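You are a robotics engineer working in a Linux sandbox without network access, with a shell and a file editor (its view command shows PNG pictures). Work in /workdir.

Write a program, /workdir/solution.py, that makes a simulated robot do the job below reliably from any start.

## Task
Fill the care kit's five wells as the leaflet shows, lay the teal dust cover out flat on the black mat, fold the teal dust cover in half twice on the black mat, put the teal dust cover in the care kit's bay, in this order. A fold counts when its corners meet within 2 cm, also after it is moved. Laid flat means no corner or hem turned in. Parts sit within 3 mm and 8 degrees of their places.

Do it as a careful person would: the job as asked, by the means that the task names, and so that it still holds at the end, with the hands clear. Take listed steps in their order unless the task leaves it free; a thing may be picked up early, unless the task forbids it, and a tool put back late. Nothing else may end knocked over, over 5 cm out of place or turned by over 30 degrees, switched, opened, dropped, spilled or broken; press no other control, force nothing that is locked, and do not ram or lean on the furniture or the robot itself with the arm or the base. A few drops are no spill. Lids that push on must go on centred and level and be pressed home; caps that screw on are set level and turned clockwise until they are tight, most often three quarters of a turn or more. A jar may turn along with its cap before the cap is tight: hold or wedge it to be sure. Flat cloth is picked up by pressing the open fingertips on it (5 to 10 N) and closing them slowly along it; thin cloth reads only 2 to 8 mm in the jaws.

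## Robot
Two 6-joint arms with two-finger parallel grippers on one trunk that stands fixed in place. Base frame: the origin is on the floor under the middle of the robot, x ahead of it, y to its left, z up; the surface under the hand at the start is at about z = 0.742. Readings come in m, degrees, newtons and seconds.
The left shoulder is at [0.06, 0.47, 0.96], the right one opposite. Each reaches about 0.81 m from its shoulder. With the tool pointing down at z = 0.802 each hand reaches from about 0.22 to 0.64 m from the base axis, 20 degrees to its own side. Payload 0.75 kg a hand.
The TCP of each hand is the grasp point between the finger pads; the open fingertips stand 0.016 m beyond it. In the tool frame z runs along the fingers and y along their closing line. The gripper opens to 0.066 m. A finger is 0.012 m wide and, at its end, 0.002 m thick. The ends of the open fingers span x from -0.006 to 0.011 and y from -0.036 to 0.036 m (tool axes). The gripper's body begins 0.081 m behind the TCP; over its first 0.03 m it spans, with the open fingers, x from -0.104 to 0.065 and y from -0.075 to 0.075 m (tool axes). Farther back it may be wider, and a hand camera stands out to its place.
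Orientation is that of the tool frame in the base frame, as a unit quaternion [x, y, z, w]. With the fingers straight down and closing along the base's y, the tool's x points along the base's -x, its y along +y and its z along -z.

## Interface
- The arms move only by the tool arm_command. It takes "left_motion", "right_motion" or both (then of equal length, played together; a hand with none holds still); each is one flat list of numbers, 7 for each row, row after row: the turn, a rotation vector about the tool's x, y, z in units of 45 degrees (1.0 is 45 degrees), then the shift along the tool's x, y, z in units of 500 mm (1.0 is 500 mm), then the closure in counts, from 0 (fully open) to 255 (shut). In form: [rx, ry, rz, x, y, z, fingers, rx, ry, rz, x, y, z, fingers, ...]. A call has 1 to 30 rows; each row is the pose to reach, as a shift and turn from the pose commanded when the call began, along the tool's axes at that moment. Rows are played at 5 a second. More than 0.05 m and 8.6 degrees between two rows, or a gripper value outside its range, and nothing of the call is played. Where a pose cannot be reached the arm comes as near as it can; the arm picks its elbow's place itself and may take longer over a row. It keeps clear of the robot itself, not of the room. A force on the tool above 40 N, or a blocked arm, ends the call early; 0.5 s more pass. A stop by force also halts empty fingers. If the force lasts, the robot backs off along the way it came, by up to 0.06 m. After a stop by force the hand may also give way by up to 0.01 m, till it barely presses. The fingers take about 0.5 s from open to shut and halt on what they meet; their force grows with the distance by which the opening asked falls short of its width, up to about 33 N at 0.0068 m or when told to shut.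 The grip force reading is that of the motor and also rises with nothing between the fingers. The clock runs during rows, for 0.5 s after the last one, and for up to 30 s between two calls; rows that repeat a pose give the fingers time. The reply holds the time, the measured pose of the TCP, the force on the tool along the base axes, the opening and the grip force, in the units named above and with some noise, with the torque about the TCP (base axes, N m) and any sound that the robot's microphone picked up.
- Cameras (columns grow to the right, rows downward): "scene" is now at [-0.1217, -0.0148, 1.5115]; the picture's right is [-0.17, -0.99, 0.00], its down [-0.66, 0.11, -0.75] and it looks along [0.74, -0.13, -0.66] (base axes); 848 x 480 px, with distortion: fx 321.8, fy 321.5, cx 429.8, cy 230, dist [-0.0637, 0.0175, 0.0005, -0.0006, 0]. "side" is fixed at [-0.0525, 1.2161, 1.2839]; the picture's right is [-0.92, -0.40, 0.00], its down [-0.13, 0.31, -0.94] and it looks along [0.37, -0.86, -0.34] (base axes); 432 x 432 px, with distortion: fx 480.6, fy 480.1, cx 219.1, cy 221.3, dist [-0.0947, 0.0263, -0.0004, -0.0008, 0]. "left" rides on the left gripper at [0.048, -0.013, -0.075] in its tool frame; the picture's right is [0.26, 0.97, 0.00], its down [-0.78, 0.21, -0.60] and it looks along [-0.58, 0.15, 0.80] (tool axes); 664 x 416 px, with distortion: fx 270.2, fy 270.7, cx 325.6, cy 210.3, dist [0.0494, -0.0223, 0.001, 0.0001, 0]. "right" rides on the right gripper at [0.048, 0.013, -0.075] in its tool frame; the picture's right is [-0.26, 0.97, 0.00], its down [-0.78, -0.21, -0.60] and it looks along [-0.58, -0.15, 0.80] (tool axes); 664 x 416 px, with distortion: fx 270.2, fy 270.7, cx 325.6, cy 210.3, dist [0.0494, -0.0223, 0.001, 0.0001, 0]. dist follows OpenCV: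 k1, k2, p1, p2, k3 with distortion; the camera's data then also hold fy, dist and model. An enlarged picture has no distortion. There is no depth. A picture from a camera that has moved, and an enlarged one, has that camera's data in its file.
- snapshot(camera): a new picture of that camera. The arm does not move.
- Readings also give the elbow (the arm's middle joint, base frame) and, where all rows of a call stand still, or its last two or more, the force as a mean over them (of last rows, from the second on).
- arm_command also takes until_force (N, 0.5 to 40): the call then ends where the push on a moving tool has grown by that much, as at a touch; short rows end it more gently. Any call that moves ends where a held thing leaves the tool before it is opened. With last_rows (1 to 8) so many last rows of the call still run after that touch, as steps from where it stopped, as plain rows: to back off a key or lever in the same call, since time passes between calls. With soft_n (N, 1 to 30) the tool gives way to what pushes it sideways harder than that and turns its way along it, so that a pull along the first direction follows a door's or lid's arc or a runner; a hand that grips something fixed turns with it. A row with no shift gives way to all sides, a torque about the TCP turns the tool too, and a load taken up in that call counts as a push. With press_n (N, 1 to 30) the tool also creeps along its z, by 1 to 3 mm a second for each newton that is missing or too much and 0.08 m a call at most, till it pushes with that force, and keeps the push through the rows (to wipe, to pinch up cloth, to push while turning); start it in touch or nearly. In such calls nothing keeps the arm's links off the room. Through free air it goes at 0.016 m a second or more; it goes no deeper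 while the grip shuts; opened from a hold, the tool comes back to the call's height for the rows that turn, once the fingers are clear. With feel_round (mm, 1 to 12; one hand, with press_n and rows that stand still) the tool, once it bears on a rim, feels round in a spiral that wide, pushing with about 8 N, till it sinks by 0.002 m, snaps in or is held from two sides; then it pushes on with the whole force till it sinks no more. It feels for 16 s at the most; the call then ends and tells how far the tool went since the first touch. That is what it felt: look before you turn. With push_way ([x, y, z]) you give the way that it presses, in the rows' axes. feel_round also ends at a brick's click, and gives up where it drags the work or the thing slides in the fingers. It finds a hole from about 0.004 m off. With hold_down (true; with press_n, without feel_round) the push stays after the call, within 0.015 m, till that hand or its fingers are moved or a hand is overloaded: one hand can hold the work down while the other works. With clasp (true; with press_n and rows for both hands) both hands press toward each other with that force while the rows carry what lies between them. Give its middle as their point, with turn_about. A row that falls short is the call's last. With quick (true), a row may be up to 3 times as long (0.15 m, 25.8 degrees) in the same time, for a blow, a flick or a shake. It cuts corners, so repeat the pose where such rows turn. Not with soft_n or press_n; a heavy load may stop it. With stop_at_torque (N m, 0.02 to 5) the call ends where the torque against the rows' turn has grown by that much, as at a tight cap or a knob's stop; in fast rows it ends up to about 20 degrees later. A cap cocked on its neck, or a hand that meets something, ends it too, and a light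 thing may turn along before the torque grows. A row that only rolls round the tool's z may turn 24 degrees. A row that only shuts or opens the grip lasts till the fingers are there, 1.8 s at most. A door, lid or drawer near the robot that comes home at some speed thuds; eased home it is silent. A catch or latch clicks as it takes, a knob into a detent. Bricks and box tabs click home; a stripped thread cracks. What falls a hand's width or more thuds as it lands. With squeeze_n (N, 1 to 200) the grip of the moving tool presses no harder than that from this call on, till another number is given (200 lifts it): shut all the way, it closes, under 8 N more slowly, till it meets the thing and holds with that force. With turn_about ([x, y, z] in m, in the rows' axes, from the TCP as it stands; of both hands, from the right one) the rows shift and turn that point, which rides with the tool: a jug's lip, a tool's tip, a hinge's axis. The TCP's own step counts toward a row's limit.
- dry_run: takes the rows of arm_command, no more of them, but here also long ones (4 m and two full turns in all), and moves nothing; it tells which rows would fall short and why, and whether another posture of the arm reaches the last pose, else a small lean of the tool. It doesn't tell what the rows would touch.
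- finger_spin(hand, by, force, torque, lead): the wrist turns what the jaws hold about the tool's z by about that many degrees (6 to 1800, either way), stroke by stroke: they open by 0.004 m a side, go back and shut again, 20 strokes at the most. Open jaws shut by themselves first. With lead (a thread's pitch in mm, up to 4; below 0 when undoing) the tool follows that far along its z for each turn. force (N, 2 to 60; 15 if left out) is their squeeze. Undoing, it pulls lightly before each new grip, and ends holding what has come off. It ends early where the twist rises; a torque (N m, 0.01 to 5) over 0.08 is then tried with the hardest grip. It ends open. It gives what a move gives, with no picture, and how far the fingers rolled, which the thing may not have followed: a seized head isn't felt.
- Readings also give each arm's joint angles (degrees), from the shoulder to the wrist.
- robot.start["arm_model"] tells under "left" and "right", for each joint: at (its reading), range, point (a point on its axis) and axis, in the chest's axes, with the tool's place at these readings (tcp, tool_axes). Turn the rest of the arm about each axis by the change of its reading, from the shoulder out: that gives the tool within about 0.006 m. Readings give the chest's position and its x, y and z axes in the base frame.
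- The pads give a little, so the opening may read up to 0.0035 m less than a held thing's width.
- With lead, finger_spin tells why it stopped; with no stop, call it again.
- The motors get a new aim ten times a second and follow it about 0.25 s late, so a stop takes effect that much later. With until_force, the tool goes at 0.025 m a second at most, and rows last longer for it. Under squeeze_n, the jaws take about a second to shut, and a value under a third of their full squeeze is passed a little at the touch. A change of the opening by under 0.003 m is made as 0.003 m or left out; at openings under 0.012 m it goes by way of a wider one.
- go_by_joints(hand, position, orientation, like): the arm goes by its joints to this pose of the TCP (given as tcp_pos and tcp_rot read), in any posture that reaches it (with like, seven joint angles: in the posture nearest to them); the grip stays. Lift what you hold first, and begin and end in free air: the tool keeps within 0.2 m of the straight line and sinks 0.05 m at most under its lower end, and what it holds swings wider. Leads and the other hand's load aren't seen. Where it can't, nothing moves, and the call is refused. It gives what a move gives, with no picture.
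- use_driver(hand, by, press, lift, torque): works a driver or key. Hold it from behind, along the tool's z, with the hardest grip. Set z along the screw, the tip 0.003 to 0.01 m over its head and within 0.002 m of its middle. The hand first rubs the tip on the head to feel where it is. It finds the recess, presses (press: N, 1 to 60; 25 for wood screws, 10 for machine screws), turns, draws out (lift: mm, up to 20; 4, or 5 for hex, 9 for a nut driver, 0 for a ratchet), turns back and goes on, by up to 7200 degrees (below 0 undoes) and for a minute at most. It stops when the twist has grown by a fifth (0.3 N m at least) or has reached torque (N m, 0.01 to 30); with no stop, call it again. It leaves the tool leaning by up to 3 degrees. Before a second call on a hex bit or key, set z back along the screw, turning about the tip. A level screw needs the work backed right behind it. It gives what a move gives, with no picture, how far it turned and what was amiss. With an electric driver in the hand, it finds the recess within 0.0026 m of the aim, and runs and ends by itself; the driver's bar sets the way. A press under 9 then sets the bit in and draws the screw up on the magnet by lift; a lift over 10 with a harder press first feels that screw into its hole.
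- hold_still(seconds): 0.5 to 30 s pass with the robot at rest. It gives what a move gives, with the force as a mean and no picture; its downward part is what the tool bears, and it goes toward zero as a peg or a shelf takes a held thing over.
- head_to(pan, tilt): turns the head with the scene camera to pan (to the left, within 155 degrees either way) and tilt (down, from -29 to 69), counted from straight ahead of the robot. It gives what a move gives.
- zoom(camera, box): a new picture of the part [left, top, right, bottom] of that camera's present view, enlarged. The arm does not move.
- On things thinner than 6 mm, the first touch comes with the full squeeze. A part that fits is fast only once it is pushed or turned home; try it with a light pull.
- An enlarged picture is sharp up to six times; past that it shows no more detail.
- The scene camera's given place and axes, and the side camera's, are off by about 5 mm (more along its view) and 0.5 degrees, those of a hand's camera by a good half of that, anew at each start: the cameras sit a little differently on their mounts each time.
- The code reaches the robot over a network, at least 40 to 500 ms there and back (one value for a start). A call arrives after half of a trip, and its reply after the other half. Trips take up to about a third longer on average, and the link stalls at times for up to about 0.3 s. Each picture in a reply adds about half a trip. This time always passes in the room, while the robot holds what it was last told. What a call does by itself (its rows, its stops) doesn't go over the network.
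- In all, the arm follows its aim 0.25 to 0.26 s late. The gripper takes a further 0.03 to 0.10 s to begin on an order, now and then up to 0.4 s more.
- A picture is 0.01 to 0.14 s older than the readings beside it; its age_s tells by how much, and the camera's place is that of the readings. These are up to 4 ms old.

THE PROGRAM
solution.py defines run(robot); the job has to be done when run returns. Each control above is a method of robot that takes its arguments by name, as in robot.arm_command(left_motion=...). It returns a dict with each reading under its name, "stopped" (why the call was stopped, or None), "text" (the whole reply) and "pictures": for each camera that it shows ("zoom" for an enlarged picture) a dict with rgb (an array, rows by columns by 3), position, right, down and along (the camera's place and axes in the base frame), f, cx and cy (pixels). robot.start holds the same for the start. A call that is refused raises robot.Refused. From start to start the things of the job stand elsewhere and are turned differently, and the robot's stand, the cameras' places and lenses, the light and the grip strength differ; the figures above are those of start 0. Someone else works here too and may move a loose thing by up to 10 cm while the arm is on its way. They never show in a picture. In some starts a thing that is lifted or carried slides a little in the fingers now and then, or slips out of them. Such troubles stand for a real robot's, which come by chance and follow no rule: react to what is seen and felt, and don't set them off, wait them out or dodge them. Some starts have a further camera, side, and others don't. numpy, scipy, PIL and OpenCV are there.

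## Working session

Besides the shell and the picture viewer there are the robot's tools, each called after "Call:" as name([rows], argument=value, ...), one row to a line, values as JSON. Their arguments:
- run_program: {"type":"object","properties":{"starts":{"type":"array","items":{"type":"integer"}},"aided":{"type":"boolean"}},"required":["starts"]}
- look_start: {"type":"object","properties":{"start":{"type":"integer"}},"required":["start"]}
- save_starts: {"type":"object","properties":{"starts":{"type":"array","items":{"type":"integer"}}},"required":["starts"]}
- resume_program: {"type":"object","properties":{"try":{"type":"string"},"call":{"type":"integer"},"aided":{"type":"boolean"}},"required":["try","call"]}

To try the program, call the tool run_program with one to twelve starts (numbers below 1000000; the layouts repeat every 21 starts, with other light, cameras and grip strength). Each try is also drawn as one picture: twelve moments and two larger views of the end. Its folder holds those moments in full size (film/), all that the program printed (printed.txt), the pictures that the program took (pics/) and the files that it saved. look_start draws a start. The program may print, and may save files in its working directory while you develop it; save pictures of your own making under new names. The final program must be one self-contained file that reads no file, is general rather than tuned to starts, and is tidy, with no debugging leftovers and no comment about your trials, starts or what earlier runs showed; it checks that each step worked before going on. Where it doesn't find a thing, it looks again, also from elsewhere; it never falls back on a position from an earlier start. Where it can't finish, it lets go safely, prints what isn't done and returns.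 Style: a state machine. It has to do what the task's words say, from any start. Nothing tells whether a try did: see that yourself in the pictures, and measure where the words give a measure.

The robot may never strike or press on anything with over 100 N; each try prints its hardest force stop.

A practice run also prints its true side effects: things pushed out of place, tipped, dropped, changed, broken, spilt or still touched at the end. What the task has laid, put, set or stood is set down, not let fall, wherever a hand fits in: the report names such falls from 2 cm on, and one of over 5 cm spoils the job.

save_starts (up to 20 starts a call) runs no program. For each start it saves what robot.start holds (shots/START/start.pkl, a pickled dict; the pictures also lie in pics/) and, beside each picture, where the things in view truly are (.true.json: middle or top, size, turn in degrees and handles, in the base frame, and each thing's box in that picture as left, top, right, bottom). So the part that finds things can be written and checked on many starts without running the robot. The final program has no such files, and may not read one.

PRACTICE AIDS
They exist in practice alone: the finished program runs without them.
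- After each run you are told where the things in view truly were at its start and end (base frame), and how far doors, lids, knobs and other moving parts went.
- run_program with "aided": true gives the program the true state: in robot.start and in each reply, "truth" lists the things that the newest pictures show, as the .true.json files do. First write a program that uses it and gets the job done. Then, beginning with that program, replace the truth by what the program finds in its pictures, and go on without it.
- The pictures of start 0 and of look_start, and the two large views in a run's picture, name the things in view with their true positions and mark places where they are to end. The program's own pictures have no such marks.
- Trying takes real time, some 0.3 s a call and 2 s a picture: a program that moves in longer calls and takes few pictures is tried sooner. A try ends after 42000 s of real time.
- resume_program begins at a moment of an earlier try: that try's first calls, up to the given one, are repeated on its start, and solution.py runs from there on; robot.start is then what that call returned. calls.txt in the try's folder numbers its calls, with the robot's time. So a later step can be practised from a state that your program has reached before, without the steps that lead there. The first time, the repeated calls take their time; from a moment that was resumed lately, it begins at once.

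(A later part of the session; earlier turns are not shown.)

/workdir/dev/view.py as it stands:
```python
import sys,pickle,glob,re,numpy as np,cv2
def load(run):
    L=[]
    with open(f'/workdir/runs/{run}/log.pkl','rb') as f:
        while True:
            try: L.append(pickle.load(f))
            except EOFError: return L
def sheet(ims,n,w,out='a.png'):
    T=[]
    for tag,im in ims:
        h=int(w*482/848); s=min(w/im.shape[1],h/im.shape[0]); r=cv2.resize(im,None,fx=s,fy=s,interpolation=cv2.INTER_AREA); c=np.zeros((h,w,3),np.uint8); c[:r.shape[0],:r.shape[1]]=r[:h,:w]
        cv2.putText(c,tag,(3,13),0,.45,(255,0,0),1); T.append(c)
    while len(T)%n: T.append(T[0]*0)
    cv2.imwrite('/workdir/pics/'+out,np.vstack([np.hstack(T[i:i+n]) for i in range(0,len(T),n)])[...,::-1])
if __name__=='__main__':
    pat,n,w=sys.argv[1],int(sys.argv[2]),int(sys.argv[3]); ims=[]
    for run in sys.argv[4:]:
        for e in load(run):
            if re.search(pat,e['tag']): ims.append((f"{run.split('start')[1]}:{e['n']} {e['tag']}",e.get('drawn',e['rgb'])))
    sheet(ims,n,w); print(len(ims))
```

View /workdir/pics/a.png

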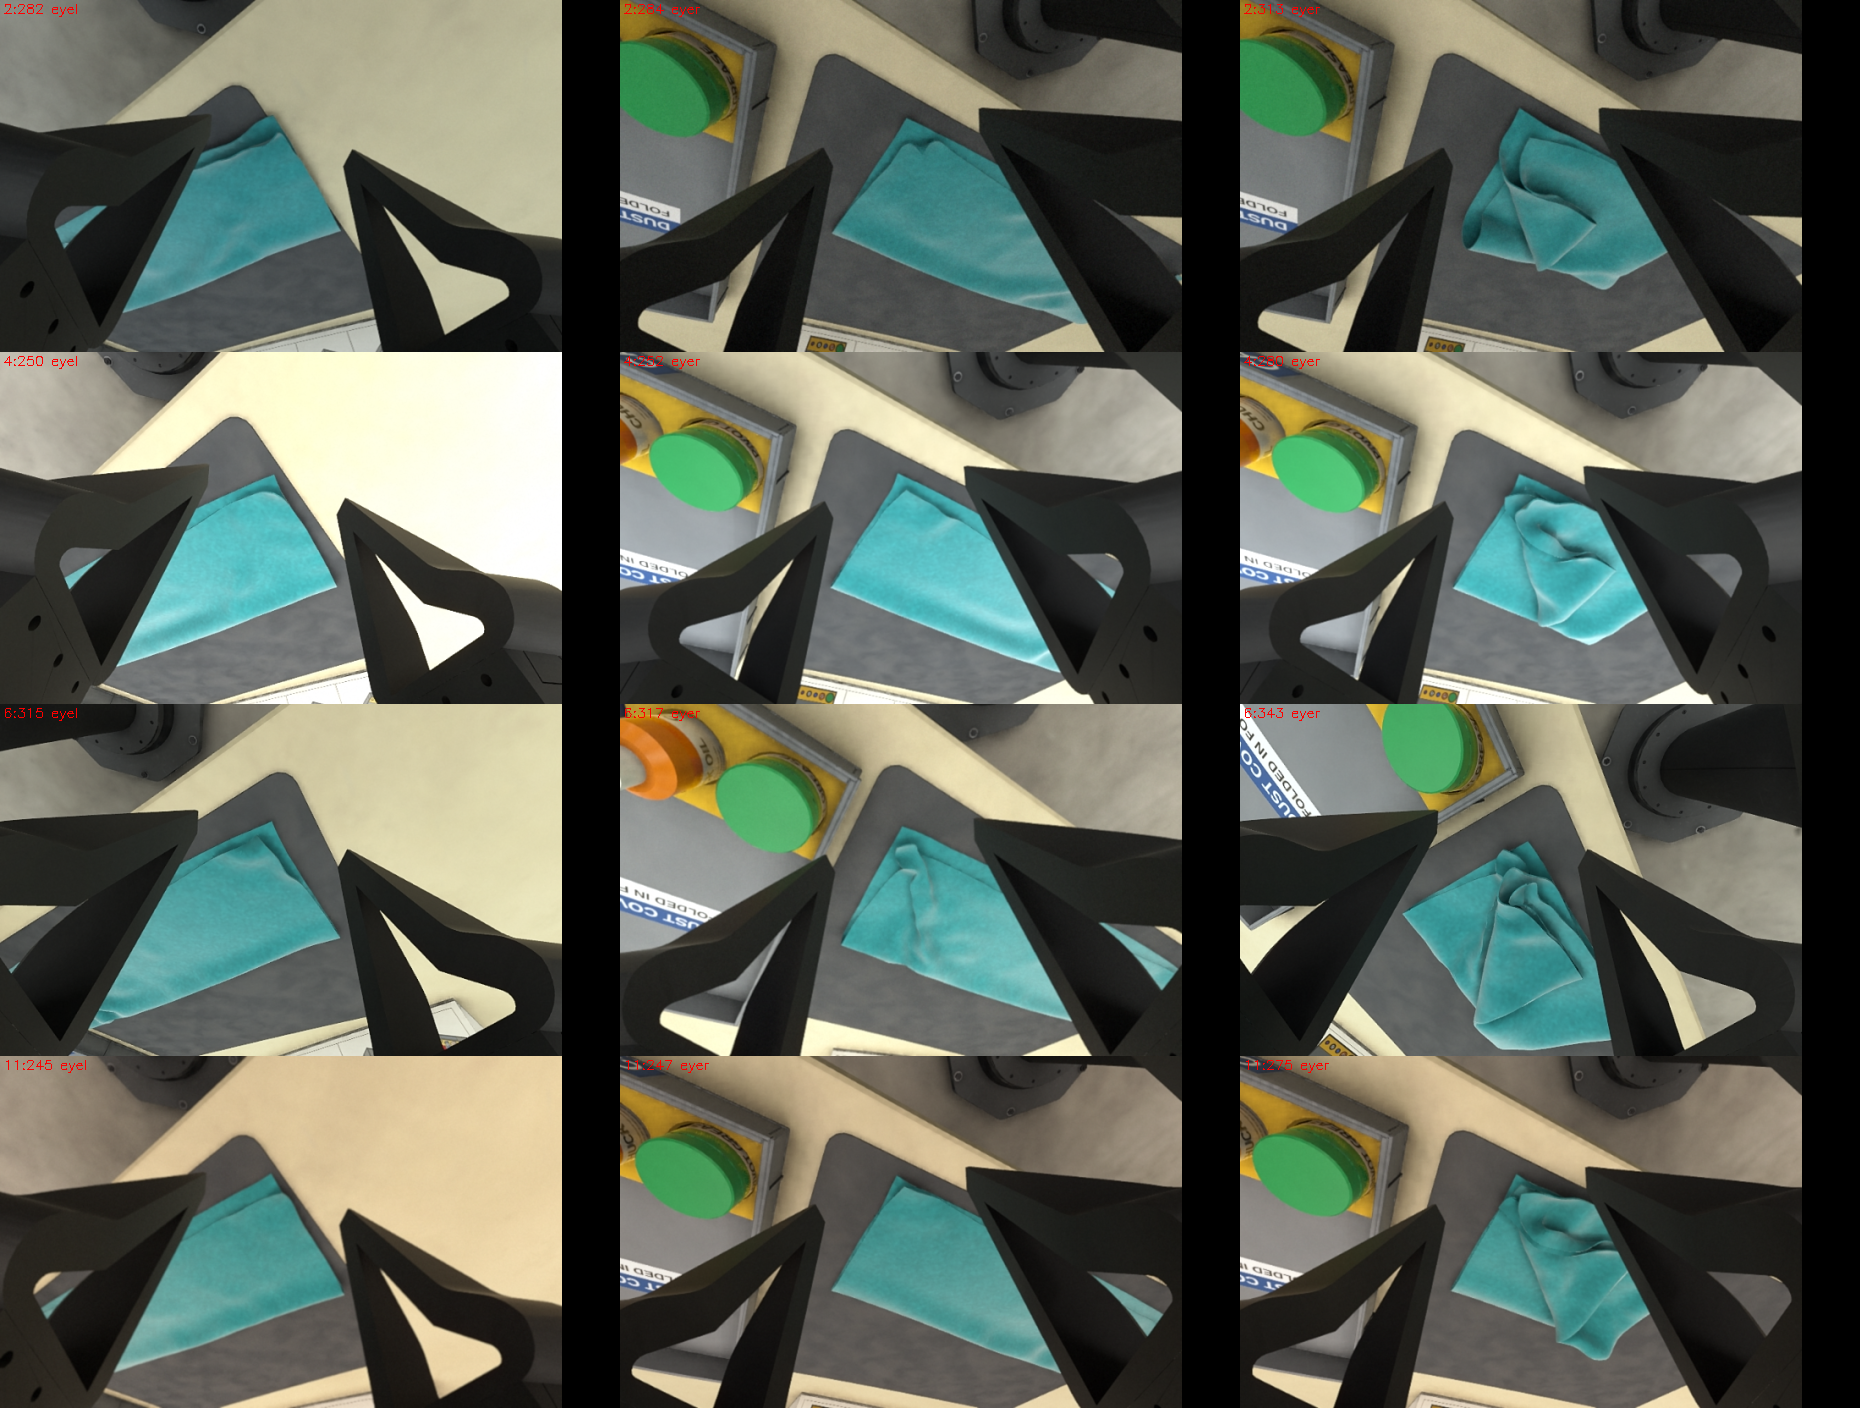

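```bash
cd /workdir/dev; python3 view.py 'packet|bay' 4 480 092_start4 096_start2 096_start4 096_start6 096_start11 096_start1 096_start8 096_start12; grep -n "def \|ARC\|VARIANT" exp44.py | head -40
```

```text
14
1:def F1(job,bites):
8:def F2(job,H,bite=.034):
12:def ST(job,bite=.036):
20:def run(robot):
```

View /workdir/pics/a.png

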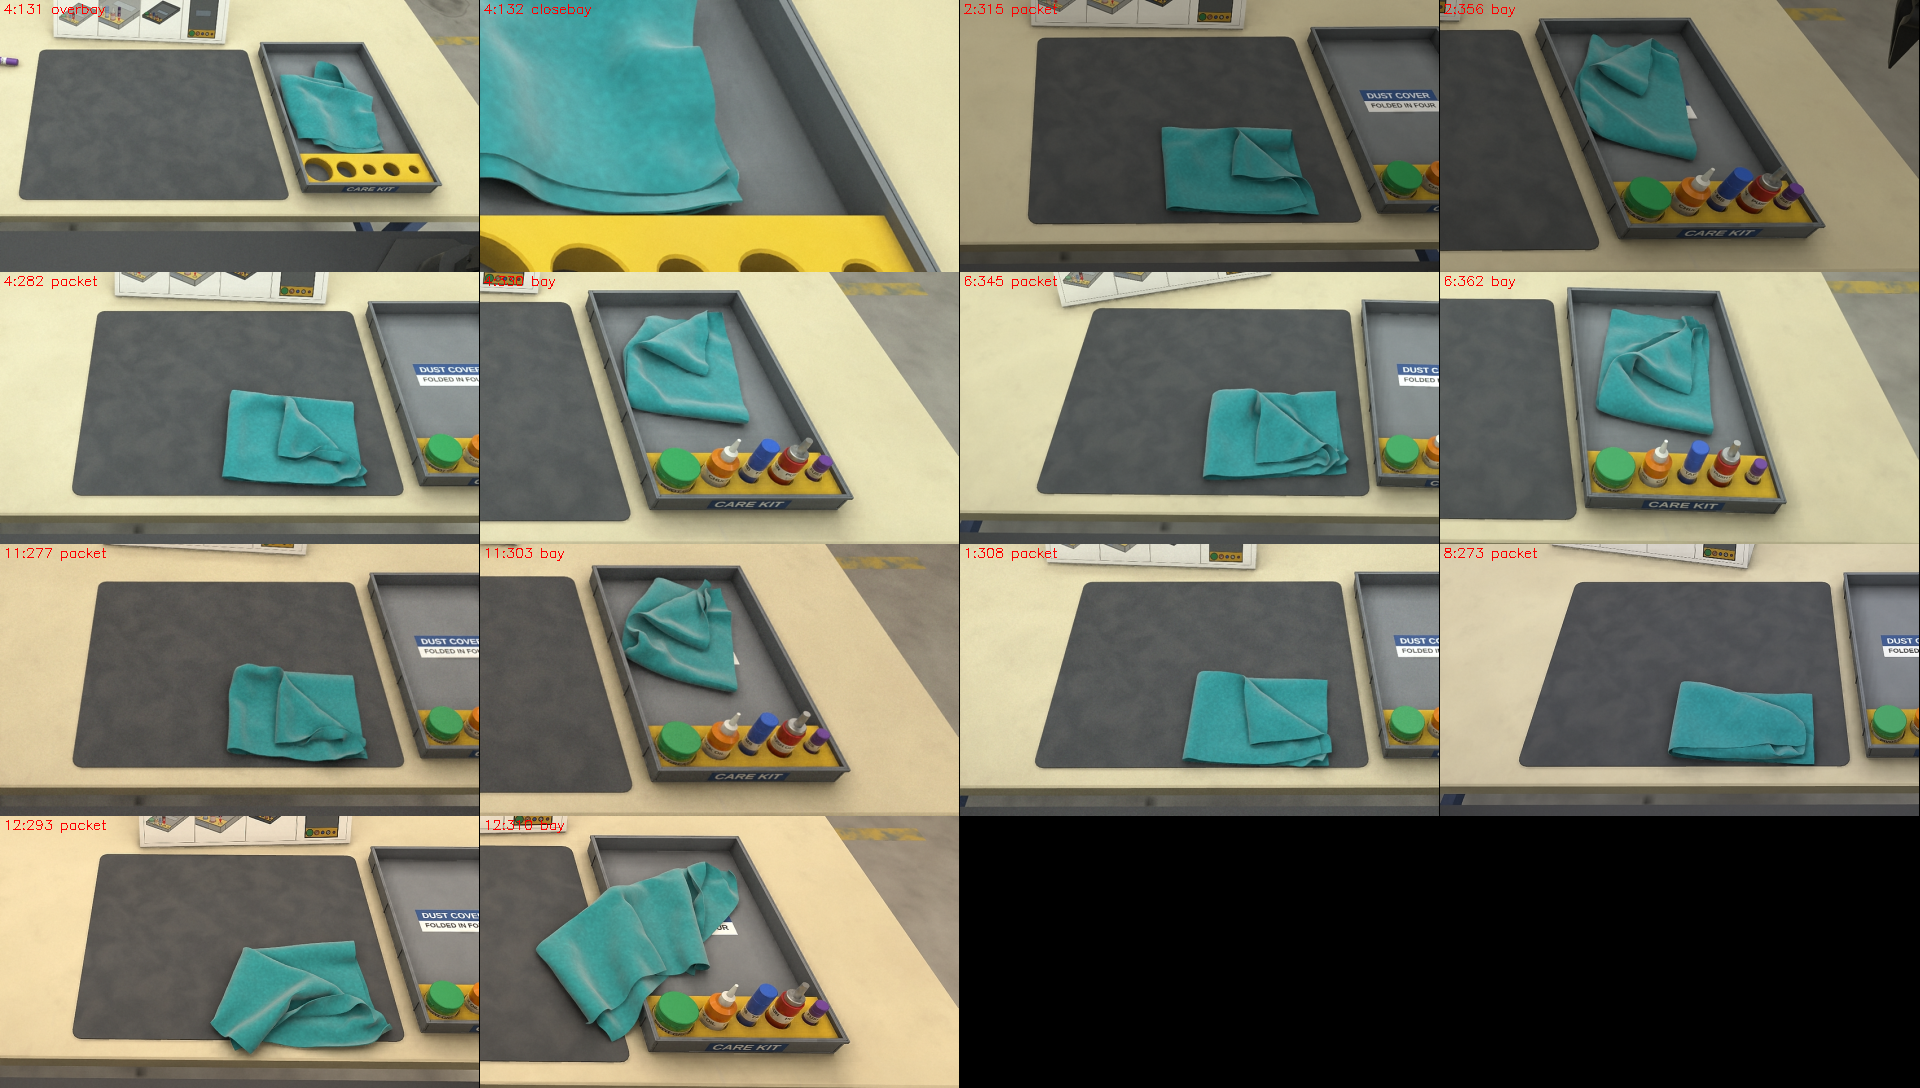

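```bash
cd /workdir/dev; cat exp44.py | cut -c1-330; ls; cat old_p8_X.txt | sed -n '/def fold_once/,$p'
```

```text
def F1(job,bites):
    C=mine(job)[:,:2]; o=C.mean(0); idx=[int(np.argmax((C-o)@way(a))) for a in(135,45,-45,-135)]; NL,FL,FR,NR=C[idx]; job.idx=idx; print('idx NL,FL,FR,NR',idx)
    ex=unit(FL+FR-NL-NR); ey=normal_of(ex); yaws={'left':-70,'right':70}
    S={n:Sc(job,n,p,unit(ex+.7*SIDE[n]*ey),b,1,arc(g,yaws[n],(0,0),.1)) for n,p,g,b in zip(HANDS,(FL,FR),(NL,NR),bites)}
    scoop(job,S); flip(job,S)
    unhand(job,S); show(job,S,'open'); iron(job,{n:(p,S[n].d) for n,p in zip(HANDS,(NL,NR))},2); overview(job,'F1')
    for p,n in zip((NL,NR),HANDS): print('  F1',n,rel(job,p,S[n].d)); closeup(job,p,'F1')
def F2(job,H,bite=.034):
    C=mine(job)[:,:2]; NL,FL,FR,NR=C[job.idx]; ey=unit(NL-NR); ex=-normal_of(ey); n='right' if job.mat.centre[1]<0 else 'left'
    S={n:Sc(job,n,NL,unit(ey-ex),bite,2,arc(NR,-90,(0,0),H,.011))}; scoop(job,S); flip(job,S)
    unhand(job,S); overview(job,'F2raw'); iron(job,{n:(NR,S[n].d)},4); overview(job,'F2'); print('  F2',rel(job,NR,S[n].d,200)); closeup(job,NR,'F2')
def ST(job,bite=.036):
    rig=job.rig; C=mine(job)[:,:2]; NR=C[job.idx[3]]; n='right'; arm=rig[n]
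    S={n:Sc(job,n,NR,way(-135),bite,4)}; scoop(job,S); s=S[n]; bay=job.kit.bay; az=s.plan.azimuth
    a=bay+[.09,.05]; b=bay+[-.105,-.06]
    carry(rig,{n:[turned(arm,at(p,z),az,(0,0)) for p,z in((s.pin+[.03,.04],.86),(s.pin+[.09,.09],1.0),(s.pin+[.13,.05],1.1),(a,1.1))]},.12); rig.wait(.8)
    keep(job,rig.enlarge(np.array([at(a+[dx,dy],z) for dx in(-.1,.1) for dy in(-.15,.15) for z in(.76,1.12)])),'overhang'); show(job,S,'hanging')
    carry(rig,{n:[turned(arm,at(a+u*(b-a),z),az,np.array([0,-30.])*u) for u,z in((0,1.0),(.12,.95),(.35,.89),(.62,.83),(.86,.78),(1,.756))]},.08); show(job,S,'laid')
    unhand(job,S); overview(job,'bay'); print('  bay',rel(job,b,s.d,200)); closeup(job,b,'bay')
def run(robot):
    global JOB
    spy,job,rig=quick_setup(robot); JOB=job; PICS.clear(); rig.look('scene'); overview(job,'flat')
    [s(job) for s in STEPS]
STEPS=[lambda j:F1(j,(.032,.032)),lambda j:F2(j,.13),ST]
004_start0.pkl
004_start3.pkl
a1.py
a2.py
a3.py
a4.py
a5.py
a6.py
a7.py
b1.py
b10.py
b11.py
b12.py
b13.py
b14.py
b2.py
b3.py
b4.py
b5.py
b6.py
b7.py
b8.py
b9.py
cache
corners.py
crop.py
devkit.py
drawc.py
dry.py
e1.py
e2.py
e3.py
e4.py
e5.py
e6.py
e7.py
edge0.py
exp1.py
exp10.py
exp11.py
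exp12.py
exp13.py
exp14.py
exp15.py
exp16.py
exp17.py
exp18.py
exp19.py
exp2.py
exp20.py
exp21.py
exp22.py
exp23.py
exp24.py
exp25.py
exp26.py
exp27.py
exp28.py
exp29.py
exp3.py
exp30.py
exp31.py
exp32.py
exp33.py
exp34.py
exp35.py
exp36.py
exp37.py
exp38.py
exp39.py
exp4.py
exp40.py
exp41.py
exp42.py
exp43.py
exp44.py
exp45.py
exp5.py
exp6.py
exp7.py
exp8.py
exp9.py
expa.py
expq.py
flat.py
kin0.py
lays.sh
lays2.py
lib0.py
mk.sh
mock.py
mock10.py
mock13.py
mock15.py
mock23.py
mock32.py
mock34.py
mock39.py
mock40.py
mock45.py
mock8.py
mock9.py
mockq.py
names.py
off.py
old
old_p7_083.txt
old_p7_085.txt
old_p7_X.txt
old_p8_083.txt
old_p8_085.txt
old_p8_X.txt
old_p8_jib.txt
p1_base.py
p2_arm.py
p3_survey.py
p4_plan.py
p5_items.py
p6_cloth.py
p7_moves.py
p7_pinch.py
p7_stroke.py
p8_job.py
p8b.txt
pk.py
post.sh
run10.py
run8.py
run9.py
t.py
t1.py
view.py
vis0.py
    def fold_once(self):
        """Both hands pinch up the line midway between the long hems, and lay the hanging halves down as one strip.

        The strip runs away from the robot, with its hems toward the hand that is to turn its near corners over.
        """
        rig, cloth = self.rig, self.cloth
        self.turner = "left" if self.mat.centre[1] > 0 else "right"
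        side, box, corners, options = SIDE[self.turner], cloth.box(), cloth.corners(), {}
        across, along = unit(box[1] - box[0]), unit(box[0] - box[3])
        for name, ends in zip(HANDS, (corners[:2], corners[:1:-1])):
            out = SIDE[name] * along
            hems = [cloth.edge(end - 0.06 * out, sign * across) for end, sign in zip(ends, (-1, 1))]
            bias, inset = (0.001, 0.026) if name == self.turner else (0.0, 0.014)
            middle = cloth.edge(np.mean(hems, 0) + 0.06 * out + bias * across, out)
            plans = pinch_options(rig[name], middle - inset * out, heading(across), 0.052, (1, 1), 0, self.blocks)
            options[name] = [plan for plan in plans if wrap(plan.azimuth) * side > 0]
        pinches = self.take_best(options)
        if pinches is None:
            return "inspect"
        hook("stage", self, "ridge")
        crease = pinches[self.turner].point - pinches[OTHER[self.turner]].point
        self.along = way(side * STRIP_TURN)
        self.out = side * normal_of(self.along)
        start, turn = (rig["left"].tip + rig["right"].tip)[:2] / 2, side * STRIP_TURN - heading(crease)
        goal = [self.mat.centre[0] - TABLE_EDGE - OVERHANG, 0.152 * side] - 0.143 * self.out + (0.016 + length(crease) / 2) * self.along
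        carry(rig, held_path(rig, pinches, [(start, 0.1, 0)]), 0.1)
        hook("half", self)
        for plan in pinches.values():
            plan.tilt = 0
        carry(rig, held_path(rig, pinches, [(start, 0.18, 0), ((start + goal) / 2 + 0.09 * self.out, 0.18, turn / 2),
                                            (goal + 0.2 * self.out, 0.175, turn)]), 0.11)
        rig.wait(0.6)
        hook("stage", self, "hanging")
        carry(rig, held_path(rig, pinches, [(goal + left * self.out, rise, turn) for left, rise in DRAPE]), 0.08)
        hook("stage", self, "strip")
        let_go(rig, {self.turner: -self.out}, 0.04)
        return "take_corner"

    def see_corner(self, near, along, tag):
        """The strip's outer corner near this point, at the end that faces this way."""
        view = [near + ahead * along + aside * self.out for ahead in (-0.12, 0.06) for aside in (-0.19, 0.06)]
        camera = self.rig.enlarge(at(view, MAT_Z))
        cloth = find_cloth(camera, MAT_Z + 0.003)
        if cloth is None:
            raise Trouble("the dust cover is not in sight")
        corner = cloth.outer_corner(near, along, self.out)
        hook("corner", self, camera, tag, near, corner)
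        return corner

    def take_corner(self):
        """One hand keeps its pinch on the crease; the other slips a finger under the two overhanging corners and grips them."""
        rig, name, side, opening = self.rig, self.turner, SIDE[self.turner], 0.05
        holder, aside = rig[OTHER[name]], np.array([0.0, 0.055 * side])
        corner = self.see_corner(holder.tip[:2] - 0.016 * self.along + 0.145 * self.out, -self.along, "near")
        grip = corner + 0.026 * self.along - 0.027 * self.out
        under = np.array([self.mat.centre[0] - TABLE_EDGE - 0.023, grip[1]])
        carry(rig, {holder.name: [tip_pose(holder.tip, rot(at(self.along, 0.0) * side * math.radians(16)) @ holder.pose[1])]})
        travel(rig, {name: flat_pose(at(under + aside, MAT_Z + 0.03), flat_axes(side, -110, 50), opening)}, self.blocks, opening)
        hook("eye", self, name, "eye")
        for direction in range(-106, -130, -4):
            axes, low = flat_axes(side, direction, 50), MAT_Z - 0.015
            way_in = rig.trace({name: [flat_pose(at(spot, z), axes, opening) for spot, z in (
                (under + aside, MAT_Z + 0.02), (under + aside, low), (under, low), ((under + grip) / 2, MAT_Z - 0.004),
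                (grip, MAT_Z + 0.002))]}, 0.05, 36)
            if rig.allows(name, way_in[name]):
                break
        hook("note", "direction", direction)
        if not rig.follow(way_in):
            raise Trouble(f"the hand was stopped at the table's edge: {rig.stopped}")
        hook("eye", self, name, "under")
        rig.move({name: [flat_pose(at(grip, MAT_Z + 0.004), axes, 0.0)]}, 0.03, opening=0.0)
        rig.jaws([name], 0.0)
        hook("eye", self, name, "shut")
        if not holds(rig[name]):
            raise Slip("the fingers missed the dust cover's corners")
        return "fold_twice"

    def fold_twice(self):
        """Both hands turn the strip's near half over like a page, and set its corners on the far ones."""
        rig, name, side, along, out = self.rig, self.turner, SIDE[self.turner], self.along, self.out
        turner, holder = rig[name], rig[OTHER[name]]
        start, azimuth, direction = holder.tip[:2], azimuth_of(holder.pose[1]), side * heading(turner.pose[1][:, 2])
        apart = (turner.tip[:2] - start) @ out

        def turn_page(steps, speed):
            paths = {holder.name: [], name: []}
            for spot, rise, share in steps:
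                lean = rot(at(along, 0.0) * side * math.radians(np.interp(share, [0, 0.5, 1], [16, 35, 12])))
                tip = at(spot, MAT_Z + rise + np.interp(share, [0.7, 1], [0, 0.013]))
                paths[holder.name].append(leaned(holder, tip, lean @ attitude(azimuth - side * min(108, 135 * share)), 0.585))
                axes = flat_axes(side, direction + (-62 - direction) * share, 50 - 5 * share, 180 * share)
                paths[name].append(leaned(turner, at(spot + (apart + 0.004 * share) * out, MAT_Z + rise), axes, 0.585))
            carry(rig, paths, speed)

        turn_page([(start + ahead * along - 0.09 * rise * out, rise, share) for ahead, rise, share in RAISING], 0.1)
        self.tail = self.see_corner(start + 0.285 * along + 0.145 * out, along, "tail")
        goal = self.tail - 0.018 * along - (0.017 + apart) * out
        hook("both", self, name, "top")
        turn_page([(goal + ahead * along, rise, share) for ahead, rise, share in LANDING[:4]], 0.085)
        hook("both", self, name, "hover")
        turn_page([(goal + ahead * along, rise, share) for ahead, rise, share in LANDING[4:]], 0.085)
        hook("both", self, name, "landed")
        tip, axes = turner.tip, turner.pose[1]
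        back = -at(unit(axes[:2, 2]), 0.0)
        rig.move({name: [flat_pose(tip, axes, 0.016)]}, 0.02, opening=0.016)
        rig.move({name: [flat_pose(tip + 0.035 * back, axes, 0.016), flat_pose(tip + 0.05 * back + 0.05 * UP, axes, 0.016)]}, 0.05)
        rig.move({name: [tip_pose(tip + 0.08 * back + 0.14 * UP, flat_axes(side, -70, 65, 110))]})
        let_go(rig, {holder.name: -out}, 0.04)
        return "stow"

    def stow(self):
        """The right hand takes the packet by its spine and trails it low over the case's rim, so that the corners stay stacked."""
        rig, cloth, opening = self.rig, self.see_folded(PACKET, "packet"), 0.035
        hook("stack", self, "mat")
        self.see_kit()
        middle, out, sides = cloth.rectangle()
        out = -out * np.sign(out[0])
        near = middle + out * (sides[1] / 2 - 0.04)
        near = np.mean([cloth.edge(near + side * sides[0] / 2, side) for side in (normal_of(out), -normal_of(out))], 0)
        spot = cloth.edge(near + 0.03 * out, out)
        jaw_way = max(heading(out) % 360, rig["right"].bearing(spot) + 127)
        plans = pinch_options(rig["right"], spot - way(jaw_way) * (opening / 2 - 0.008), jaw_way, opening, (4, 0), -1, self.blocks)
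        pinches = self.take_best({"right": (plan for plan in plans if wrap(plan.azimuth) < 0)})
        if pinches is None:
            return "stow"
        hook("stage", self, "scooped")
        spot, turn, (x, y) = pinches["right"].shut() + 0.04 * out, 270 - jaw_way, self.kit.bay - [0.025, 0]
        steps = [(spot, 0.03, 0)]
        for share in (0.25, 0.5, 0.75, 1.0):
            spot = spot + 0.035 * way(heading(out) + (270 - heading(out) % 360) * (1.1 * share + 0.2))
            steps.append((spot, 0.03 + 0.04 * share, turn * share))
        steps += [([x, y + aside], rise, turn) for aside, rise in
                  ((0.17, 0.07), (-0.03, 0.07), (-0.07, 0.048), (-0.088, 0.025), (-0.092, 0.008))]
        carry(rig, held_path(rig, pinches, steps), 0.09)
        hook("stage", self, "laid")
        let_go(rig, {"right": np.zeros(2)}, 0.025)
        self.park()
        hook("bay", self)
        hook("stack", self, "bay")
        return None

    def recover(self):
        """After a slip: sets down what a hand still holds, and looks afresh."""
        held = [name for name in HANDS if holds(self.rig[name])]
        if len(held) == 1:
            self.holder = held[0]
            let_go(self.rig, {OTHER[held[0]]: np.zeros(2)})
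            self.park([OTHER[held[0]]])
            return "trail"
        self.put_down(HANDS)
        return "inspect"
```

```bash
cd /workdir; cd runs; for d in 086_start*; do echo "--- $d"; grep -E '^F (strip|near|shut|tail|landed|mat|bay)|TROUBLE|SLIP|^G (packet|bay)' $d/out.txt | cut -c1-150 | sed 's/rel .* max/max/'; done
```

```text
--- 086_start0
--- 086_start1
--- 086_start10
F strip    [[-219, 5, 0], [-216, 11, 7], [216, -1, 9], [219, -15, 4]] w [2.0, 2.0]
F near     [[3, -6, -1], [6, -1, 6], [438, -13, 9], [440, -27, 5]] w [2.0, 40.1]
F shut     [[12, 9, 22], [-2, 23, 36], [412, 20, 9], [415, 6, 5]] w [2.0, 2.7]
F tail     [[-280, -18, 259], [-284, -13, 274], [-10, 7, 10], [-5, -6, 5]] w [2.0, 2.4]
F landed   [[-4, 11, 26], [-11, 24, 34], [9, 23, 10], [14, 12, 3]] w [2.0, 2.4]
G packet    n223 t580 top 0.768 max 16 plan 15 sides [10 16 13  4] w [40.1, 16.3]
F mat      [[-2, -1, 15], [-3, 5, 7], [1, 4, 6], [4, -8, 2]] w [40.1, 16.3]
G packet    n225 t580 top 0.768 max 16 plan 15 sides [10 16 13  4] w [40.1, 16.3]
F mat      [[-2, -1, 15], [-3, 5, 7], [1, 4, 6], [4, -8, 2]] w [40.1, 16.3]
G bay       n238 t613 top 0.791 max 125 plan 124 sides [ 80 125  33  44] w [40.1, 25.2
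F bay      [[-44, 61, 26], [21, 16, 38], [12, -27, 36], [11, -51, 13]] w [40.1, 25.2]
--- 086_start12
F strip    [[-218, 4, -11], [-210, 9, -3], [227, -8, 5], [201, -5, 1]] w [2.4, 2.3]
F near     [[2, -8, -11], [11, -1, -4], [446, -19, 5], [421, -16, 1]] w [2.5, 40.4]
F shut     [[5, 18, 24], [7, 20, 28], [421, 9, 5], [396, 12, 1]] w [2.4, 1.6]
F tail     [[-284, -17, 270], [-271, -5, 266], [-4, -12, 10], [-11, 0, 1]] w [2.5, 1.6]
F landed   [[-3, 18, 29], [0, 14, 9], [17, 1, 4], [8, 15, 1]] w [2.4, 1.6]
G packet    n110 t283 top 0.771 max 21 plan 21 sides [14 21 19 16] w [39.6, 16.3]
F mat      [[5, 4, 15], [-8, 4, 9], [7, -12, 5], [-4, 4, 1]] w [39.6, 16.3]
G packet    n112 t283 top 0.771 max 21 plan 21 sides [14 21 19 16] w [39.6, 16.3]
F mat      [[5, 4, 15], [-8, 4, 9], [7, -12, 5], [-4, 4, 1]] w [39.6, 16.3]
G bay       n125 t318 top 0.789 max 35 plan 28 sides [27 12 27 30] w [39.6, 24.9]
F bay      [[-18, 1, 3], [6, 4, 16], [6, 9, 27], [5, -15, 14]] w [39.6, 24.9]
--- 086_start13
F strip    [[-222, -7, -11], [-213, 15, -6], [223, -13, 1], [212, 5, 1]] w [2.1, 2.6]
F near     [[5, -25, -11], [15, -1, -6], [450, -28, 1], [439, -11, 1]] w [40.3, 2.6]
F shut     [[-13, 10, 9], [9, 15, 30], [426, 0, 1], [414, 17, 1]] w [2.6, 2.3]
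F tail     [[-310, -44, 258], [-296, -17, 265], [0, -16, 1], [-13, 0, 1]] w [2.1, 2.3]
F landed   [[6, 5, 16], [-5, 21, 33], [19, 1, 1], [6, 17, 1]] w [2.1, 2.1]
G packet    n106 t240 top 0.767 max 32 plan 32 sides [32 30 21 25] w [16.4, 39.8]
F mat      [[10, -11, 4], [-5, 17, 1], [4, -11, 1], [-9, 5, 1]] w [16.4, 39.8]
F strip    [[-218, 6, -5], [-209, 13, 2], [227, -9, 1], [200, -9, 1]] w [2.1, 2.3]
F near     [[3, -7, -5], [12, 0, 2], [446, -19, 1], [422, -22, 1]] w [40.0, 2.3]
F shut     [[4, 13, 23], [13, 13, 31], [422, 9, 1], [398, 7, 1]] w [2.3, 2.3]
F tail     [[-284, -11, 264], [-271, 2, 259], [2, -8, 10], [-2, 0, 1]] w [2.1, 2.3]
F landed   [[-1, 13, 27], [-25, 11, 29], [22, 9, 10], [19, 17, 1]] w [2.1, 2.3]
G packet    n214 t497 top 0.771 max 17 plan 15 sides [ 7 16 11 14] w [15.6, 39.8]
F mat      [[-1, 0, 14], [-8, 0, 13], [6, -5, 7], [3, 4, 1]] w [15.6, 39.8]
G packet    n216 t497 top 0.771 max 17 plan 15 sides [ 7 16 11 14] w [15.6, 39.8]
F mat      [[-1, 0, 14], [-8, 0, 13], [6, -5, 7], [3, 4, 1]] w [15.6, 39.8]
G bay       n229 t528 top 0.771 max 62 plan 57 sides [59  4 10 56] w [15.6, 25.0]
F bay      [[-32, 26, 3], [8, -10, 26], [12, -11, 25], [12, -5, 17]] w [15.6, 25.0]
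--- 086_start16
F strip    [[-218, -1, -12], [-217, 2, -11], [218, 2, 10], [216, -3, 8]] w [2.4, 2.2]
F near     [[4, -6, -12], [6, -2, -11], [441, -1, 9], [439, -6, 6]] w [2.4, 40.2]
TROUBLE the hand was stopped at the table's edge: stopped in row 7 (right hand): the force on the tool passed its limit at 62 N (the readings are from
F strip    [[-217, 7, -8], [-211, 2, -18], [214, -4, 1], [214, -5, 2]] w [2.4, 2.2]
F near     [[3, -3, -8], [8, -8, -18], [434, -13, 1], [434, -14, 2]] w [2.4, 40.0]
TROUBLE the hand was stopped at the table's edge: stopped in row 11 (right hand): the force on the tool passed its limit at 40 N (the readings are fro
--- 086_start2
F strip    [[-223, 6, -16], [-213, 7, 12], [224, -13, 1], [211, 1, 4]] w [2.5, 2.2]
F near     [[5, -3, -15], [15, -2, 12], [451, -23, 1], [438, -10, 2]] w [2.5, 39.8]
F shut     [[-4, 1, 3], [18, 17, 37], [426, 5, 1], [413, 18, 2]] w [2.5, 2.0]
F tail     [[-300, -40, 246], [-257, -17, 205], [-1, -11, 2], [-12, 1, 3]] w [2.5, 2.2]
F landed   [[8, 0, 7], [-68, -52, 3], [19, 1, 2], [8, 13, 3]] w [2.5, 2.2]
G packet    n106 t258 top 0.773 max 103 plan 103 sides [ 18  24 102 103] w [40.0, 16.0]
F mat      [[22, 12, 22], [-62, -43, 3], [26, 9, 2], [15, 23, 2]] w [40.0, 16.0]
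--- 086_start3
F strip    [[-217, 7, 7], [-211, 3, -19], [217, -11, 5], [211, 0, 12]] w [2.3, 2.1]
F near     [[6, -1, 7], [12, -6, -19], [440, -18, 6], [433, -7, 11]] w [2.3, 40.0]
F shut     [[14, 10, 27], [20, -4, -1], [415, 10, 6], [407, 22, 12]] w [2.3, 3.7]
F tail     [[-258, -8, 250], [-310, -110, 121], [-3, -9, 6], [-14, -1, 12]] w [2.3, 2.1]
F landed   [[-27, 13, 11], [-113, -65, 25], [18, 7, 6], [14, 15, 8]] w [2.3, 1.8]
G packet    n154 t345 top 0.776 max 148 plan 147 sides [138 148  11  12] w [40.0, 15.4]
F mat      [[21, 22, 8], [-91, -56, 26], [38, 13, 6], [32, 21, 12]] w [40.0, 15.4]
--- 086_start4
F strip    [[-218, 6, -6], [-218, -1, -5], [217, -9, 1], [219, 4, 2]] w [2.4, 2.4]
F near     [[2, -1, -6], [2, -8, -5], [437, -15, 1], [439, -4, 2]] w [2.4, 40.2]
F shut     [[-6, 24, 24], [-5, 19, 18], [413, 14, 1], [416, 26, 2]] w [2.4, 3.8]
F tail     [[-284, -18, 270], [-286, -25, 262], [-4, -1, 1], [-6, 11, 3]] w [2.4, 2.7]
F landed   [[6, 18, 30], [11, 11, 25], [15, 18, 1], [13, 28, 2]] w [2.4, 3.2]
G packet    n109 t284 top 0.770 max 23 plan 23 sides [ 5 19 11 15] w [39.4, 16.2]
F mat      [[5, -3, 7], [7, -7, 6], [-5, 0, 1], [-7, 10, 2]] w [39.4, 16.2]
SLIP the load slipped out of the fingers
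--- 086_start6
F strip    [[-217, 1, -8], [-216, 8, -7], [217, 3, 1], [215, -11, 1]] w [2.2, 2.3]
F near     [[3, -8, -8], [4, -1, -7], [437, -7, 1], [436, -20, 1]] w [39.6, 2.3]
F shut     [[10, 13, 24], [10, 20, 34], [414, 24, 1], [412, 11, 1]] w [3.4, 2.3]
F tail     [[-288, -11, 255], [-277, 1, 254], [-7, 0, 1], [-5, -11, 1]] w [2.6, 2.2]
TROUBLE the right hand cannot reach [0.529 0.055 0.774]
TROUBLE the right hand cannot reach [0.49  0.052 0.766]
--- 086_start7
F strip    [[-224, -10, -6], [-210, 23, -9], [224, -13, 3], [211, 0, 1]] w [2.5, 2.2]
TROUBLE the right hand cannot reach [ 0.648 -0.083  0.784]
TROUBLE the right hand cannot reach [ 0.647 -0.085  0.772]
--- 086_start9
SLIP the load slipped out of the fingers
```

```bash
cd /workdir/dev; python3 view.py '^packet|^bay' 5 384 $(cd ../runs; ls -d 086_start* 082_start* 083_start* 085_start* 2>/dev/null)
```

```text
23
```

View /workdir/pics/a.png

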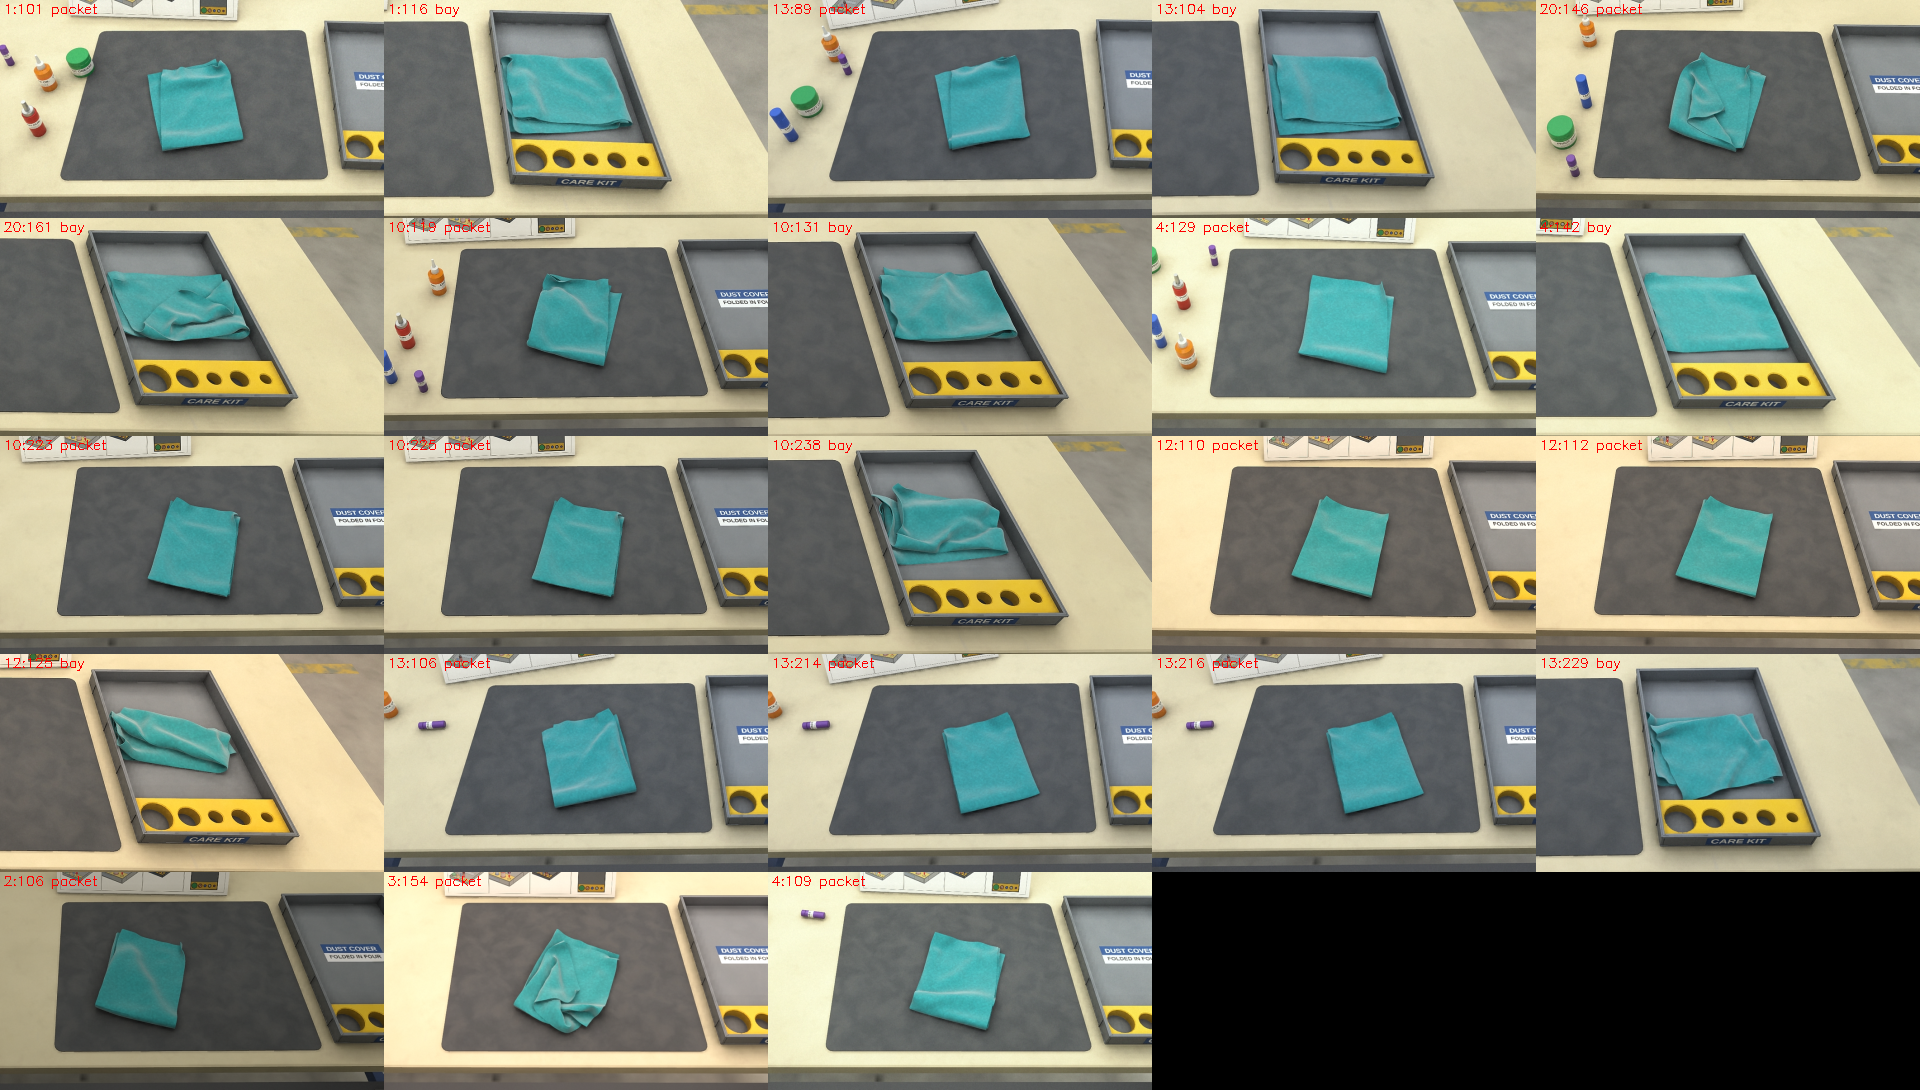

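```bash
cd /workdir/runs; for d in 07[2-9]_start* 08[0-5]_start*; do r=$(grep -E '^G (packet|bay|scooped|laid)|VARIANT|variant|TROUBLE|SLIP' $d/out.txt 2>/dev/null | sed 's/rel .* max/max/; s/ n[0-9]* t[0-9]* top//; s/sides.*//' | cut -c1-110 | tr '\n' ';'); echo "$d: $r"; done; cd ../dev; cat exp37.py | cut -c1-300; diff <(sed -n '/def stow/,/def recover/p' old_p8_083.txt) <(sed -n '/def stow/,/def recover/p' old_p8_X.txt)
```

```text
072_start11: G laid      0.775 max 438 plan 438 ;G packet    0.775 max 17 plan 15 ;
073_start11: G packet    0.775 max 17 plan 15 ;G scooped   0.810 max 16 plan 15 ;G laid      0.795 max 68 plan 68 ;G bay       0.779 max 68 plan 68 ;
074_start11: G packet    0.775 max 17 plan 15 ;TROUBLE the hands cannot pinch the dust cover where it lies;
075_start11: G packet    0.775 max 17 plan 15 ;G scooped   0.812 max 16 plan 14 ;G laid      0.780 max 29 plan 29 ;G bay       0.778 max 29 plan 29 ;
076_start11: G packet    0.775 max 17 plan 15 ;G scooped   0.808 max 16 plan 15 ;G laid      0.789 max 88 plan 88 ;G bay       0.800 max 88 plan 88 ;
077_start11: G packet    0.775 max 17 plan 15 ;G scooped   0.805 max 16 plan 14 ;G laid      0.795 max 30 plan 30 ;G bay       0.789 max 30 plan 30 ;
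078_start11: G packet    0.775 max 17 plan 15 ;G scooped   0.799 max 16 plan 14 ;G laid      0.793 max 38 plan 37 ;G bay       0.788 max 37 plan 37 ;
079_start11: G packet    0.775 max 17 plan 15 ;G scooped   0.798 max 16 plan 14 ;G laid      0.772 max 28 plan 21 ;G bay       0.771 max 28 plan 22 ;
080_start11: G packet    0.775 max 17 plan 15 ;G scooped   0.800 max 16 plan 14 ;G laid      0.775 max 22 plan 19 ;G bay       0.775 max 22 plan 19 ;
081_start11: G packet    0.775 max 17 plan 15 ;G scooped   0.801 max 16 plan 15 ;G laid      0.775 max 19 plan 19 ;G bay       0.775 max 19 plan 19 ;
082_start1: G laid      0.772 max 444 plan 444 ;G packet    0.767 max 35 plan 35 ;G scooped   0.800 max 31 plan 30 ;G laid      0.773 max 33 plan 33 ;G bay       0.767 max 32 plan 32 ;
082_start12: G laid      0.772 max 435 plan 435 ;SLIP the load slipped out of the fingers;
082_start13: G laid      0.774 max 438 plan 438 ;G packet    0.777 max 38 plan 38 ;G scooped   0.811 max 38 plan 38 ;G laid      0.782 max 39 plan 39 ;G bay       0.767 max 39 plan 39 ;
082_start19: 
082_start2: 
082_start20: G laid      0.774 max 438 plan 438 ;G packet    0.782 max 141 plan 139 ;G scooped   0.816 max 144 plan 143 ;G laid      0.784 max 136 plan 135 ;G bay       0.776 max 133 plan 132 ;
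082_start3: G laid      0.773 max 439 plan 439 ;SLIP the load slipped out of the fingers;
082_start6: G laid      0.771 max 432 plan 431 ;SLIP the load slipped out of the fingers;
083_start0: 
083_start10: G packet    0.775 max 115 plan 114 ;G scooped   0.807 max 115 plan 114 ;G laid      0.779 max 116 plan 116 ;G bay       0.777 max 115 plan 115 ;
083_start14: TROUBLE the hand was stopped on its way: stopped in row 3 (right hand): the force on the tool passed its limit;
083_start15: SLIP the load slipped out of the fingers;SLIP the load slipped out of the fingers;
083_start16: TROUBLE the hand was stopped at the table's edge: stopped in row 8 (right hand): the force on the tool passed ;
083_start4: G packet    0.765 max 59 plan 59 ;G scooped   0.799 max 57 plan 57 ;G laid      0.773 max 51 plan 51 ;G bay       0.765 max 52 plan 52 ;
083_start5: TROUBLE the dust cover does not lie as it should;
083_start7: TROUBLE the right hand cannot reach [ 0.651 -0.101  0.764];
083_start8: 
083_start9: TROUBLE the left hand cannot reach [0.653 0.086 0.777];
084_start0: 
084_start10: 
084_start14: 
084_start15: SLIP the load slipped out of the fingers;
084_start16: 
084_start19: 
084_start2: 
084_start3: 
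084_start4: 
084_start7: 
084_start8: 
084_start9: 
085_start0: 
085_start1: SLIP the load slipped out of the fingers;TROUBLE the left hand cannot reach [0.275 0.291 1.233];TROUBLE the left hand cannot reach [0.275 0.291 1.233];TROUBLE the left hand cannot reach [0.275 0.291 1.233];TROUBLE the left hand cannot reach [0.274 0.291 1.233];TROUBLE the left hand cannot reach [0.274 0.291 1.234];TROUBLE the left hand cannot reach [0.274 0.291 1.234];TROUBLE the left hand cannot reach [0.274 0.291 1.234];TROUBLE the left hand cannot reach [0.274 0.291 1.234];TROUBLE the left hand cannot reach [0.274 0.291 1.234];
085_start10: 
085_start11: 
085_start14: 
085_start15: 
085_start16: 
085_start2: 
085_start3: SLIP the load slipped out of the fingers;
085_start5: SLIP the load slipped out of the fingers;TROUBLE the right hand cannot reach [ 0.272 -0.27   1.231];TROUBLE the right hand cannot reach [ 0.271 -0.271  1.231];TROUBLE the right hand cannot reach [ 0.271 -0.27   1.231];TROUBLE the right hand cannot reach [ 0.271 -0.271  1.231];TROUBLE the right hand cannot reach [ 0.271 -0.271  1.232];TROUBLE the right hand cannot reach [ 0.27  -0.271  1.232];TROUBLE the right hand cannot reach [ 0.27  -0.271  1.232];TROUBLE the right hand cannot reach [ 0.27  -0.271  1.232];TROUBLE the right hand cannot reach [ 0.27  -0.271  1.232];
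085_start6: 
085_start8: 
def scoop(self,opening):
    rig, cloth = self.rig, self.see_folded(PACKET, "packet")
    middle, out, sides = cloth.rectangle()
    out = -out * np.sign(out[0])
    near = middle + out * (sides[1] / 2 - 0.04)
    near = np.mean([cloth.edge(near + side * sides[0] / 2, side) for side in (normal_of(out), -normal_of(out))], 0)
    spot = cloth.edge(near + 0.03 * out, out)
    jaw=max(heading(out)%360,rig['right'].bearing(spot)+127)
    options = pinch_options(rig["right"], spot - way(jaw) * (opening / 2 - 0.008), jaw, opening, (4, 0), -1, self.blocks)
    pinches = self.take_best({"right": (plan for plan in options if wrap(plan.azimuth)<0)})
    gaps(self,'scooped'); keep(self,rig.look('right'),'scooped'); return pinches,out,jaw
def stow(self):
    rig=self.rig; pinches,out,jaw=scoop(self,MODE[1])
    if pinches is None: return 'stow'
    start,(x,y)=pinches['right'].shut(),self.kit.bay
    def go(steps,tag,v=.09): carry(rig,held_path(rig,pinches,steps),v); gaps(self,tag)
    turn=270-jaw; x-=.015; sweep=270-heading(out)%360
    H=MODE[0]; p=start+.04*out; steps=[(p,.03,0)]
    for k in(.25,.5,.75,1): p=p+.035*way(heading(out)+sweep*(k*1.1+.2)); steps.append((p,.03+(H-.03)*k,turn*k))
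    go(steps,'turned')
    go([([x,y+.17],H,turn)],'rim')
    keep(self,rig.enlarge(at([[.3,y-.1],[.3,y+.5],[.65,y-.1],[.65,y+.5]],MAT_Z)),'turned')
    go([([x,y+.04],H,turn)],'half')
    go([([x,y+a],z,turn) for a,z in((-.03,H),(-.06,.045),(-.076,.025),(-.08,.008))],'laid')
    let_go(rig,{'right':np.zeros(2)},.025); self.park(); hook('bay',self)
Job.stow=stow
def run(robot):
    global JOB,MODE
    spy,job,rig=quick_setup(robot); JOB=job; PICS.clear(); rig.look('scene'); MODE=[(.06,.04),(.085,.04),(.06,.034)][variant('stow37c')%3]; print('MODE',MODE)
    drive(job,'stow',spy.t+100,('recover','inspect'))
```

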